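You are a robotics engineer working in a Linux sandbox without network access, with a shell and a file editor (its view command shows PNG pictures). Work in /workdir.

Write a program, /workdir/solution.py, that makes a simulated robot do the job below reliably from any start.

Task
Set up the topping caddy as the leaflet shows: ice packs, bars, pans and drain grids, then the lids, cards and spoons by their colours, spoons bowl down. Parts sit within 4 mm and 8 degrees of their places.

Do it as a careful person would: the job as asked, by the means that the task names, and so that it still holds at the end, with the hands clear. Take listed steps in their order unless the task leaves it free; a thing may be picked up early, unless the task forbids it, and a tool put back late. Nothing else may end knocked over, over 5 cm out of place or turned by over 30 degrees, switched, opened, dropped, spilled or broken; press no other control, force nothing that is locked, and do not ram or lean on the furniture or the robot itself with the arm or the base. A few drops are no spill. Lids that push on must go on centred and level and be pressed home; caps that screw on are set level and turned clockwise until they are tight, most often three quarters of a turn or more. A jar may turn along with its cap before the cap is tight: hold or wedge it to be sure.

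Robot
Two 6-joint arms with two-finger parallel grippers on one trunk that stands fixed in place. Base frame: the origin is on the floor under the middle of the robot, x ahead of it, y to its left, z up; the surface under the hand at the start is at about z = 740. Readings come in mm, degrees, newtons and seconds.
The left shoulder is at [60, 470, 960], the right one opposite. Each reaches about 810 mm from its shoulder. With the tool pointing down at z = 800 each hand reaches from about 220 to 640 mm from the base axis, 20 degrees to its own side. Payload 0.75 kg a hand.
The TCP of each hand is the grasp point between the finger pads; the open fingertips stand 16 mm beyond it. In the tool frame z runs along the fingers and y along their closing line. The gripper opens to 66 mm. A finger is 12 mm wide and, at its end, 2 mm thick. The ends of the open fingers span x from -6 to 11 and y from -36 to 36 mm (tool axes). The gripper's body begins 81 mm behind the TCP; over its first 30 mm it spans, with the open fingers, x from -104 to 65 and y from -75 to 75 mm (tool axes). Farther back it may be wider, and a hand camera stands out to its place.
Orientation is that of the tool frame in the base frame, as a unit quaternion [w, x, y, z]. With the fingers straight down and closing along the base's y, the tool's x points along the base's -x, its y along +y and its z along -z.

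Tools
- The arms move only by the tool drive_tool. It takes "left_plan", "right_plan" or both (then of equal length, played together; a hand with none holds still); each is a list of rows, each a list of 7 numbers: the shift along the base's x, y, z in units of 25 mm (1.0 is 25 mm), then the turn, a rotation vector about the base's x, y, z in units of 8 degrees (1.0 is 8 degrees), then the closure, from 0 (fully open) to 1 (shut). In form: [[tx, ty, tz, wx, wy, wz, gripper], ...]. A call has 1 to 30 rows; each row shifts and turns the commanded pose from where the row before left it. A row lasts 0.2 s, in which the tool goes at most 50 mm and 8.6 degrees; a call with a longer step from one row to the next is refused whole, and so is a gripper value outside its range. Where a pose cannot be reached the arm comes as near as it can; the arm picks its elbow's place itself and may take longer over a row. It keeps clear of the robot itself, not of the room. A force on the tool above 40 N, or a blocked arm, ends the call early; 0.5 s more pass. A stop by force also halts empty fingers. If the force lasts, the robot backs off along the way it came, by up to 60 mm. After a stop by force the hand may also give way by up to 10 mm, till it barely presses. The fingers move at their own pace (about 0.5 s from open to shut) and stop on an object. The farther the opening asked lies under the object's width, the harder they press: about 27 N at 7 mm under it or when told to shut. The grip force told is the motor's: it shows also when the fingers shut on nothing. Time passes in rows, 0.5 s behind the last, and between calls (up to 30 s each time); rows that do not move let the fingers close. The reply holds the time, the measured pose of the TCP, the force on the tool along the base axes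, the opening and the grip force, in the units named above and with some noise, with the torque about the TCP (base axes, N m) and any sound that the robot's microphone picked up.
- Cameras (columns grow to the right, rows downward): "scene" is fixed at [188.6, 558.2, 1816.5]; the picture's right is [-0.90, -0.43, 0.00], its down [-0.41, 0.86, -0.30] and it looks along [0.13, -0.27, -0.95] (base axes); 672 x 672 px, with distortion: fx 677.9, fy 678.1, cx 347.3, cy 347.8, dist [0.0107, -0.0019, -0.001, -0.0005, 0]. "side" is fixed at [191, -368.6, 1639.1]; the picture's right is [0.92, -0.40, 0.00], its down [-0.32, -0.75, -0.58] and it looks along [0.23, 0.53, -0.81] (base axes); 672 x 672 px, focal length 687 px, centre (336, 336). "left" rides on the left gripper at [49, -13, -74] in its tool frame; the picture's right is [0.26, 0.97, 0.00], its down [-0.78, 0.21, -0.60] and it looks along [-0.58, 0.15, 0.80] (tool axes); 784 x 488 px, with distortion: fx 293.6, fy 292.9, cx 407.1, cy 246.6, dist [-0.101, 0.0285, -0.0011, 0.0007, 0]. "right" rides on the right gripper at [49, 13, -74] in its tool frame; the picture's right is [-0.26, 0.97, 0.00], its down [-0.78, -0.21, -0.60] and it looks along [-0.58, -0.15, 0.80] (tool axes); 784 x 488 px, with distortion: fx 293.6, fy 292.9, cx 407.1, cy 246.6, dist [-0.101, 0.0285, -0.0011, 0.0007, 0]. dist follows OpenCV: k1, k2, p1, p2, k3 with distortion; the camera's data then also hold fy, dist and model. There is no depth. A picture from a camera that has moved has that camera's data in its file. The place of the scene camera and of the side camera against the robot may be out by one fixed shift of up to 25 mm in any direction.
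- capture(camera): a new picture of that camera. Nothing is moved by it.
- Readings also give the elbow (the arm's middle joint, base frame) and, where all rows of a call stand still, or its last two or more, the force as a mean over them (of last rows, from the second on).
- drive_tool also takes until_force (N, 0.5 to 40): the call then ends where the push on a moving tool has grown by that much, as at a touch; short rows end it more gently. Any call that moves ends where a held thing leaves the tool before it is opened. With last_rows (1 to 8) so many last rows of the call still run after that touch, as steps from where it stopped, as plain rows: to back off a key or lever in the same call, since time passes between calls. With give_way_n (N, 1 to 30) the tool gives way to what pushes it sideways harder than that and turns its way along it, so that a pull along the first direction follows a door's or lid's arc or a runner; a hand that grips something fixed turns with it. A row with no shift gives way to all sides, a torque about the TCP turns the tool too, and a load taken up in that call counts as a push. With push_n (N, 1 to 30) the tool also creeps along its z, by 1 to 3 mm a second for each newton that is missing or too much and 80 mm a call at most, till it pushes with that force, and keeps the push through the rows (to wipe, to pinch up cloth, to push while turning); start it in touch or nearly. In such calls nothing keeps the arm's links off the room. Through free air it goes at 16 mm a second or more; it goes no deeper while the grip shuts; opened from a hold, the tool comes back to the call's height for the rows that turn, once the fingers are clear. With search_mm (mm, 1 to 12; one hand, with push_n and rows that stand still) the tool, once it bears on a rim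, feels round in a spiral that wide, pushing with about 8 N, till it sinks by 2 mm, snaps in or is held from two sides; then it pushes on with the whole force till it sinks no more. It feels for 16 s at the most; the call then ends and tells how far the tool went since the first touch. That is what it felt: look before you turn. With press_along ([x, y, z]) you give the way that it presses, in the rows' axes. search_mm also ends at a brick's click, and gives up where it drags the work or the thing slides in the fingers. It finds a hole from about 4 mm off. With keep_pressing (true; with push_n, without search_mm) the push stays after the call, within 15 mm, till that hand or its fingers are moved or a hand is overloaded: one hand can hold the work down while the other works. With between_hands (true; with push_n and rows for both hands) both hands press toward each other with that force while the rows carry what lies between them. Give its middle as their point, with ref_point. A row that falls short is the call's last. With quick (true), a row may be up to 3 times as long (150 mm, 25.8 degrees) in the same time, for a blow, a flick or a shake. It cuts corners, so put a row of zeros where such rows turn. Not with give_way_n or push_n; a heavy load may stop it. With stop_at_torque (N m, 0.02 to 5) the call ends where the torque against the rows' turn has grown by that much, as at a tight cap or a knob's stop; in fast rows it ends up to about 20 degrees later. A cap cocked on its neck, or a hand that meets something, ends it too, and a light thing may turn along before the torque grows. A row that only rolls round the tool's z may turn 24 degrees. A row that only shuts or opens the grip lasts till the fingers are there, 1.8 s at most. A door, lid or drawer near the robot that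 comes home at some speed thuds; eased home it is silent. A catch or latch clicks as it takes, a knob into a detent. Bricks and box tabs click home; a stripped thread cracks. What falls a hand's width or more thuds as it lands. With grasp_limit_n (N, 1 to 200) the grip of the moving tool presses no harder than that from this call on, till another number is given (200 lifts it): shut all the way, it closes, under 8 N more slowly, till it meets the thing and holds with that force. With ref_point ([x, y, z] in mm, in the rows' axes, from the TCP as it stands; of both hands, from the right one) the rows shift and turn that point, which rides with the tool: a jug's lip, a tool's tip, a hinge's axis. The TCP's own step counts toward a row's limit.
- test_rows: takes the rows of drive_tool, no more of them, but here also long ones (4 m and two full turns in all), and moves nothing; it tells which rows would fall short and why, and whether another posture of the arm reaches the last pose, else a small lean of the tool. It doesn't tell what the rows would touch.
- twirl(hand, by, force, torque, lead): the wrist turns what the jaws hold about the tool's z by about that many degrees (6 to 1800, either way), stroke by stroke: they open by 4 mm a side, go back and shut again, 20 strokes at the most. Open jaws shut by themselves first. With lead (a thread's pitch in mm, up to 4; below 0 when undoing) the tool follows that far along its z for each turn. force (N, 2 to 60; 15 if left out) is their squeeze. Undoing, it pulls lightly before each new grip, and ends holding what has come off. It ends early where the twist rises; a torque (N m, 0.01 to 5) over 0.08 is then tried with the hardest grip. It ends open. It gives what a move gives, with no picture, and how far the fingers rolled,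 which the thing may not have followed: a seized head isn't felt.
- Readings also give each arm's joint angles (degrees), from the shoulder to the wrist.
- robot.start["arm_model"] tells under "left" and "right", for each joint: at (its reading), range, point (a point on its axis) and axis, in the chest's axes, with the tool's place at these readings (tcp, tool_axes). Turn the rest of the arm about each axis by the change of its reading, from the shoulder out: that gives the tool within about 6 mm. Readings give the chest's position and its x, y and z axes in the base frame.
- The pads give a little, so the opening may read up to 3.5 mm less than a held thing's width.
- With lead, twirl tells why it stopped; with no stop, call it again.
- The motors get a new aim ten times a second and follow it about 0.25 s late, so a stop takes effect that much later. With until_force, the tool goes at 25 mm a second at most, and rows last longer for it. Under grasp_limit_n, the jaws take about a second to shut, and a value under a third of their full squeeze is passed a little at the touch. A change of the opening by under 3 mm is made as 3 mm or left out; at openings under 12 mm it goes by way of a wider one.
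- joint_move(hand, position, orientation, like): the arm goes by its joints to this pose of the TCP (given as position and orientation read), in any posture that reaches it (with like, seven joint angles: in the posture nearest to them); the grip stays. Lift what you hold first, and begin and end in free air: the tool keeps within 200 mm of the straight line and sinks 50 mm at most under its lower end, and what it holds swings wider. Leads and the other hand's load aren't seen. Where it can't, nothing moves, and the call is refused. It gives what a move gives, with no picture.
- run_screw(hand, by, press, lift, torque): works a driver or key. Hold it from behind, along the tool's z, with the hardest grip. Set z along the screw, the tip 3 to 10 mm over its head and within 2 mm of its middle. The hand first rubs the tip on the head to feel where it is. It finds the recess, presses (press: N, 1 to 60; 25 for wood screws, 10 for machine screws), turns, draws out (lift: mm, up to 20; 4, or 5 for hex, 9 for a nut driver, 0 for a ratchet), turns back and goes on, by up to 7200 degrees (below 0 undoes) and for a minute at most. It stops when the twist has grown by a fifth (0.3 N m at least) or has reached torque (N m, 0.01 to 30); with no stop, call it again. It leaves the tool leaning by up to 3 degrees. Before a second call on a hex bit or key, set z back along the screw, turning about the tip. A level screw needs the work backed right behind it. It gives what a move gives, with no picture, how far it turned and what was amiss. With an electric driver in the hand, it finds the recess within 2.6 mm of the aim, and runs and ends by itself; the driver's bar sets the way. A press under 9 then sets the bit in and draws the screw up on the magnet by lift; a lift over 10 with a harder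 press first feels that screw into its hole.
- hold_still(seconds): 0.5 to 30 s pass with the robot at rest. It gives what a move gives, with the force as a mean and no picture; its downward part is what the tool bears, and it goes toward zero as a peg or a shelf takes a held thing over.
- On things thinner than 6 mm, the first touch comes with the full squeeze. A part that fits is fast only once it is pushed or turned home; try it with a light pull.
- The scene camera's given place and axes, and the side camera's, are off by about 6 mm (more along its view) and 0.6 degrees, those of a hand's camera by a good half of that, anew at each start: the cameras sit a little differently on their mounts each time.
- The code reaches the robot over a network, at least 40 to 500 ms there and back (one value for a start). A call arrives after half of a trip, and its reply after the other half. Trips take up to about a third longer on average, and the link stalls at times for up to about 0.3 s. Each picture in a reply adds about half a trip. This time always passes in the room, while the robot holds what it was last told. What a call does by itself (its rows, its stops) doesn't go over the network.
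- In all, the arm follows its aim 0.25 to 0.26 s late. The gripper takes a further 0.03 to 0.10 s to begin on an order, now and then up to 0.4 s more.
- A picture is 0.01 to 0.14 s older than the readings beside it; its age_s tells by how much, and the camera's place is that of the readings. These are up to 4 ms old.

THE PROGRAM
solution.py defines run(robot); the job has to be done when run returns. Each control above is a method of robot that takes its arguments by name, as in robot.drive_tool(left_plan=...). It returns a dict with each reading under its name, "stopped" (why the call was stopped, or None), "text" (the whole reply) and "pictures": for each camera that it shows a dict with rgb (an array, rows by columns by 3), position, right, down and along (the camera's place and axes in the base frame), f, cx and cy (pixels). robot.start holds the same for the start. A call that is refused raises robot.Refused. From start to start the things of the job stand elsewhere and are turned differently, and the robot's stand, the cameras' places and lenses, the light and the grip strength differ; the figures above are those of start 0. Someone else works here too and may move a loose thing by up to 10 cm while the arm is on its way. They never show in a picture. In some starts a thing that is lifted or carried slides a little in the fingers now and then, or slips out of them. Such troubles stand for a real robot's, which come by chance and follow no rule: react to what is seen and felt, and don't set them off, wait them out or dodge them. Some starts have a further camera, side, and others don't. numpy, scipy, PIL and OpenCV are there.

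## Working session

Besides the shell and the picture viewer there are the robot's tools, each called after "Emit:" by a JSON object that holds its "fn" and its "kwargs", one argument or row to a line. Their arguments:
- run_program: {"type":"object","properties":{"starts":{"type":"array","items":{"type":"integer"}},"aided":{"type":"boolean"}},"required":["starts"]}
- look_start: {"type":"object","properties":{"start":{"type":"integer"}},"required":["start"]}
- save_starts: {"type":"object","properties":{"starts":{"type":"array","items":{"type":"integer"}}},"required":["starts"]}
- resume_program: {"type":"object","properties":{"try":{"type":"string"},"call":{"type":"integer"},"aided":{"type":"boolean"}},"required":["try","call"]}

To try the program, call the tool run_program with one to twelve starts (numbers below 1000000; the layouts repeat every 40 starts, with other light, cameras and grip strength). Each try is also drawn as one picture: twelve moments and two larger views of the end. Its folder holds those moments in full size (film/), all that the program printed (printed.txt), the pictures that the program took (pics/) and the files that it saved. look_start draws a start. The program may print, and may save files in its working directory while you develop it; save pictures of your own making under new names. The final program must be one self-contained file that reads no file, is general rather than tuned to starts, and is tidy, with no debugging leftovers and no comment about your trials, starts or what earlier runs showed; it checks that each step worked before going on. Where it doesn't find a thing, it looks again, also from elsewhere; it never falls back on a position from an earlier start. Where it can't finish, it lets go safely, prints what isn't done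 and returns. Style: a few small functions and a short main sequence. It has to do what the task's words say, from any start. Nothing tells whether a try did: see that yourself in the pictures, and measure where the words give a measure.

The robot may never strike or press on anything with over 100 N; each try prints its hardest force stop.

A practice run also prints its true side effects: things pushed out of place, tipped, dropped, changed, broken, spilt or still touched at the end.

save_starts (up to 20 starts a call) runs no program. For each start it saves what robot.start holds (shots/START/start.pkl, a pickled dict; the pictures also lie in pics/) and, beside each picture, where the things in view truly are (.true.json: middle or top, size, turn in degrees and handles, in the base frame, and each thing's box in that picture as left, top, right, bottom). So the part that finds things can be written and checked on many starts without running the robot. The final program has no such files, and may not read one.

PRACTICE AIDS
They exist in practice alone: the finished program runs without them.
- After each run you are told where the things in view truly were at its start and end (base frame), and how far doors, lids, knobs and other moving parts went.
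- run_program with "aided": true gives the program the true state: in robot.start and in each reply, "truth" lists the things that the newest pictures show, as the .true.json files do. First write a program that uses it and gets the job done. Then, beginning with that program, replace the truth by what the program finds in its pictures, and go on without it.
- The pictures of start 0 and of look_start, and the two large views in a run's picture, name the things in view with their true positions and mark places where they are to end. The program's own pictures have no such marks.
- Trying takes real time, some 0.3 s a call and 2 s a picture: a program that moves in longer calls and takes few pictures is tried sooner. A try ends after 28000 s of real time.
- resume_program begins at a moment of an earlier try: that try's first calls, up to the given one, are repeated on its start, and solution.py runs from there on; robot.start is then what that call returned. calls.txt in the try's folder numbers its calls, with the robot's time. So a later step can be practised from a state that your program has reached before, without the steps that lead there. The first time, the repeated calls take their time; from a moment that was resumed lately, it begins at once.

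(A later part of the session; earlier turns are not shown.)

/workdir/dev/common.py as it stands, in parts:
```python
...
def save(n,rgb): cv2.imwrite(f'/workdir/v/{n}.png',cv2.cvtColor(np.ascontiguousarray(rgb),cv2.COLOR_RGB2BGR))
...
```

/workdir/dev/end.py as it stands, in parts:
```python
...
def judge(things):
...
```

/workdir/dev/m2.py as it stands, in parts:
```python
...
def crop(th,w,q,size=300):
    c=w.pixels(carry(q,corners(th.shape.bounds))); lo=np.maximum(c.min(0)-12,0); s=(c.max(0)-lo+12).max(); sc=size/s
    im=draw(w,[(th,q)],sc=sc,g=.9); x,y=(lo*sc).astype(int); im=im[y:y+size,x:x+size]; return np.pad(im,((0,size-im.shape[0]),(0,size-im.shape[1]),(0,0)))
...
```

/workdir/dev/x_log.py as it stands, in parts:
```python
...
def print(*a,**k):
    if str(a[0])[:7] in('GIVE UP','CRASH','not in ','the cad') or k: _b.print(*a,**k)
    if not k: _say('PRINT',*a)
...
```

```bash
cd /workdir; cat > dev/j39.py <<'E'
import numpy as np
from end import judge
N=['caddy','ice','bar','ice','bar','topping pan','grid','yellow pan lid','cheese','yellow topping','topping pan','grid','green pan lid','chives','green topping','topping pan']
D={
2081:"461 165 775 180;510 156 762 180;499 158 804 180;412 157 762 -1;423 158 804 180;385 157 799 179;538 156 792 1;537 156 831 -178;537 254 772 0;539 82 814 180;460 157 799 -1;463 157 792 -1;461 158 831 179;461 255 772 179;462 82 814 180;536 157 799 1",
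2086:"468 129 775 83;457 79 762 82;457 92 804 -97;467 178 762 82;466 167 804 -97;469 204 799 82;451 58 792 -97;452 56 831 -97;547 43 772 -97;376 63 814 83;461 131 799 83;461 129 792 -97;461 131 831 -97;556 119 772 83;385 140 814 83;452 56 799 -97",
2091:"465 162 775 -101;483 210 762 -101;480 198 804 -101;462 111 762 79;465 123 804 -101;458 85 799 78;487 233 792 -101;486 234 831 -101;392 253 772 -101;562 221 814 -100;473 161 799 79;471 161 792 -101;473 160 831 -101;377 180 772 79;546 144 814 -101;487 233 799 79",
2093:"485 132 775 -77;482 183 762 103;484 171 804 103;505 84 762 102;500 96 804 103;508 58 799 103;476 207 792 -77;476 207 831 -78;381 186 772 -77;549 222 815 -78;492 133 799 102;494 135 792 102;492 132 831 -78;398 113 772 103;565 148 815 -78;476 207 799 -78",
2097:"479 83 775 -76;474 135 762 104;478 122 804 104;500 36 762 104;496 48 804 -76;505 11 799 104;467 157 792 -75;468 156 831 -76;374 135 772 -76;541 176 815 -77;486 84 799 104;487 83 792 103;488 84 831 -76;393 62 772 104;560 102 814 -76;468 157 799 -76",
2102:"427 158 775 -90;436 208 762 90;433 196 804 90;434 109 762 91;434 120 804 90;436 82 799 90;436 234 792 -89;435 234 831 -89;338 233 772 -90;511 233 814 -90;435 159 799 91;437 158 792 -89;435 159 831 -89;338 157 772 90;509 155 815 -89;435 234 799 -89",
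2108:"498 61 775 -87;502 112 762 -87;504 99 804 93;509 9 762 93;507 23 804 93;510 -15 799 93;501 137 792 93;500 137 831 -87;404 131 772 -87;576 140 814 -87;505 61 799 -87;507 60 792 92;506 61 831 -87;409 55 772 -87;581 64 814 -86;500 137 799 -87",
2110:"452 229 775 -90;459 281 762 91;460 267 804 90;459 179 762 -90;459 191 804 90;461 153 799 90;458 305 792 -91;459 305 831 -90;363 304 772 -89;535 304 814 -90;459 229 799 90;459 229 792 -90;459 230 831 -90;363 228 772 90;535 229 814 -90;458 306 799 -91",
2114:"463 160 775 -97;476 207 762 84;474 197 804 -97;464 108 762 84;465 121 804 83;461 83 799 83;480 233 792 -96;480 233 831 -96;383 245 772 -97;554 224 814 -97;470 159 799 83;472 158 792 -96;471 158 831 -97;374 171 772 -97;545 148 814 -96;479 234 799 -96",
2119:"447 154 775 -85;450 204 762 -86;452 192 804 95;457 104 762 95;459 117 804 -85;462 80 799 94;448 228 792 -87;448 230 831 -86;352 221 772 -85;525 236 814 -85;454 154 799 94;455 155 792 -87;455 154 831 -86;359 147 772 95;531 159 814 -85;448 229 799 -86"}
for s,t in D.items():
    rows=[list(map(float,r.split())) for r in t.split(';')]
    print(s,judge([(n,np.array(r[:3]),r[3]) for n,r in zip(N,rows)]))
E
cd dev; python j39.py; cd ..; python -c "
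from PIL import Image
im=Image.open('runs/039_start2081/film.png'); print(im.size); print(Image.open('runs/039_start2081/film/11_1977s.png').size)"
```

```text
2081 n 15  worst 2.8 mm (yellow topping)  turn 2 (yellow pan lid)  over3: []
2086 n 15  worst 3.7 mm (grid)  turn 1 (ice)  over3: [('grid', np.float64(3.7), [])]
2091 n 15  worst 2.9 mm (yellow topping)  turn 1 (topping pan)  over3: []
2093 n 15  worst 3.1 mm (yellow topping)  turn 1 (ice)  over3: [('yellow topping', np.float64(3.1), [])]
2097 n 15  worst 2.6 mm (yellow pan lid)  turn 1 (grid)  over3: []
2102 n 15  worst 3.2 mm (green topping)  turn 1 (ice)  over3: [('yellow topping', np.float64(3.1), []), ('green topping', np.float64(3.2), [])]
2108 n 15  worst 2.8 mm (ice)  turn 1 (grid)  over3: []
2110 n 15  worst 2.2 mm (yellow topping)  turn 1 (ice)  over3: []
2114 n 15  worst 2.6 mm (green topping)  turn 1 (ice)  over3: []
2119 n 15  worst 3.9 mm (yellow topping)  turn 2 (grid)  over3: [('yellow topping', np.float64(3.9), []), ('green topping', np.float64(3.9), [])]
(1280, 1000)
(640, 400)
```

View /workdir/runs/039_start2114/film.png

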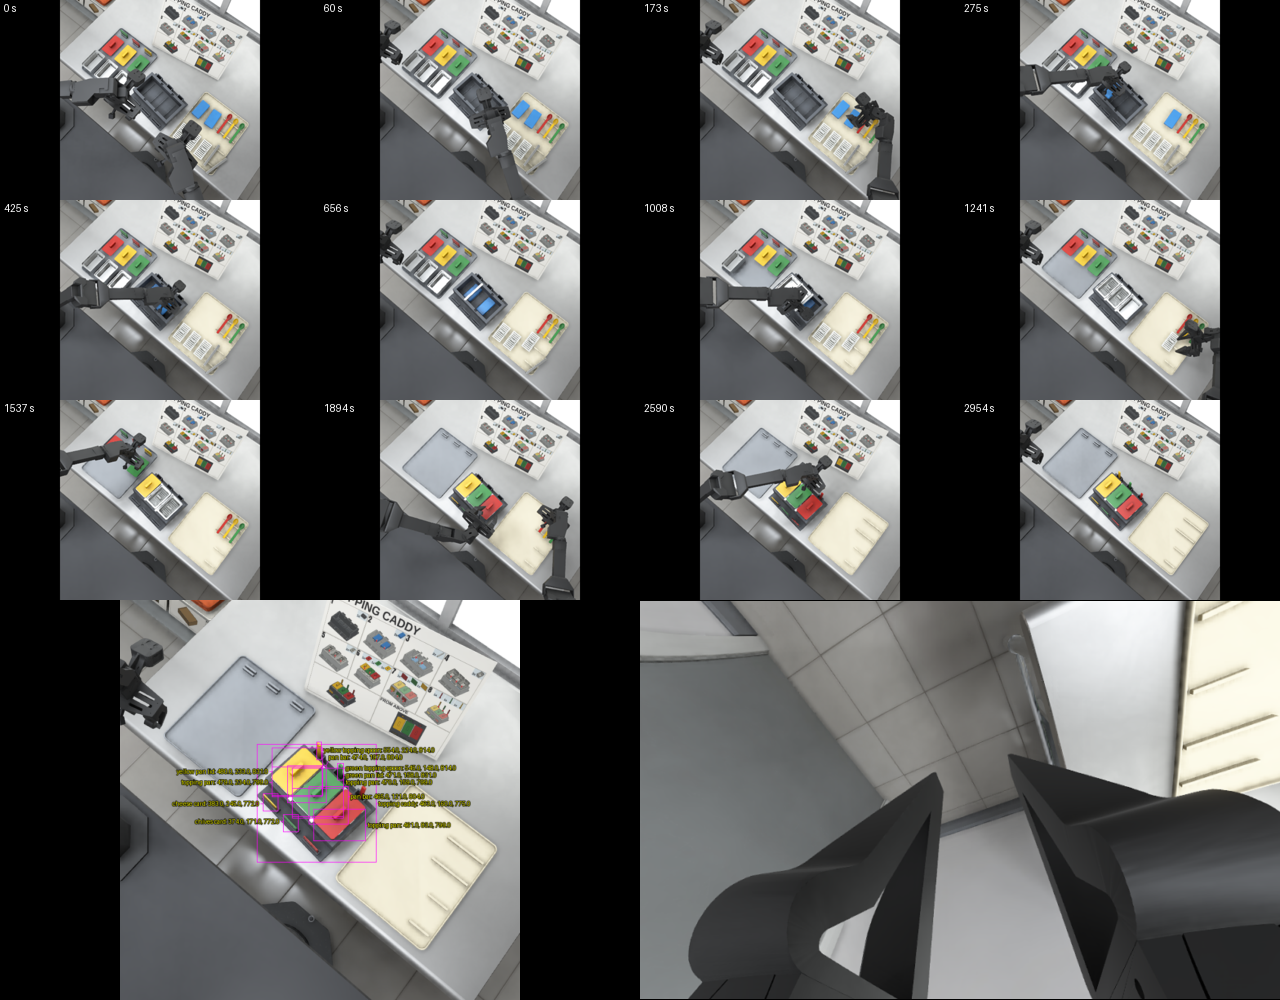

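```bash
cd /workdir; python - <<'E'
import glob,os
from PIL import Image,ImageDraw
runs=sorted(glob.glob('runs/039_start*'))
W=Image.new('RGB',(5*400,2*400))
for i,r in enumerate(runs):
    im=Image.open(sorted(glob.glob(r+'/film/11_*'))[0]).convert('RGB').crop((200,70,480,350)).resize((400,400),Image.LANCZOS)
    ImageDraw.Draw(im).text((5,5),r[-4:],fill=(255,0,255)); W.paste(im,(400*(i%5),400*(i//5)))
W.save('/tmp/e.png')
W=Image.new('RGB',(4*490,5*305))
for i,r in enumerate(runs):
    ps=sorted(glob.glob(r+'/pics/*.png'),key=lambda f:int(os.path.basename(f).split('_')[0]))
    for k,p in enumerate((ps[-1],ps[-8])):
        im=Image.open(p).convert('RGB').resize((490,305),Image.LANCZOS); ImageDraw.Draw(im).text((5,290),r[-4:]+' '+os.path.basename(p),fill=(255,0,255))
        j=2*i+k; W.paste(im,(490*(j%4),305*(j//4)))
W.save('/tmp/f.png')
E
```

```text
(no output)
```

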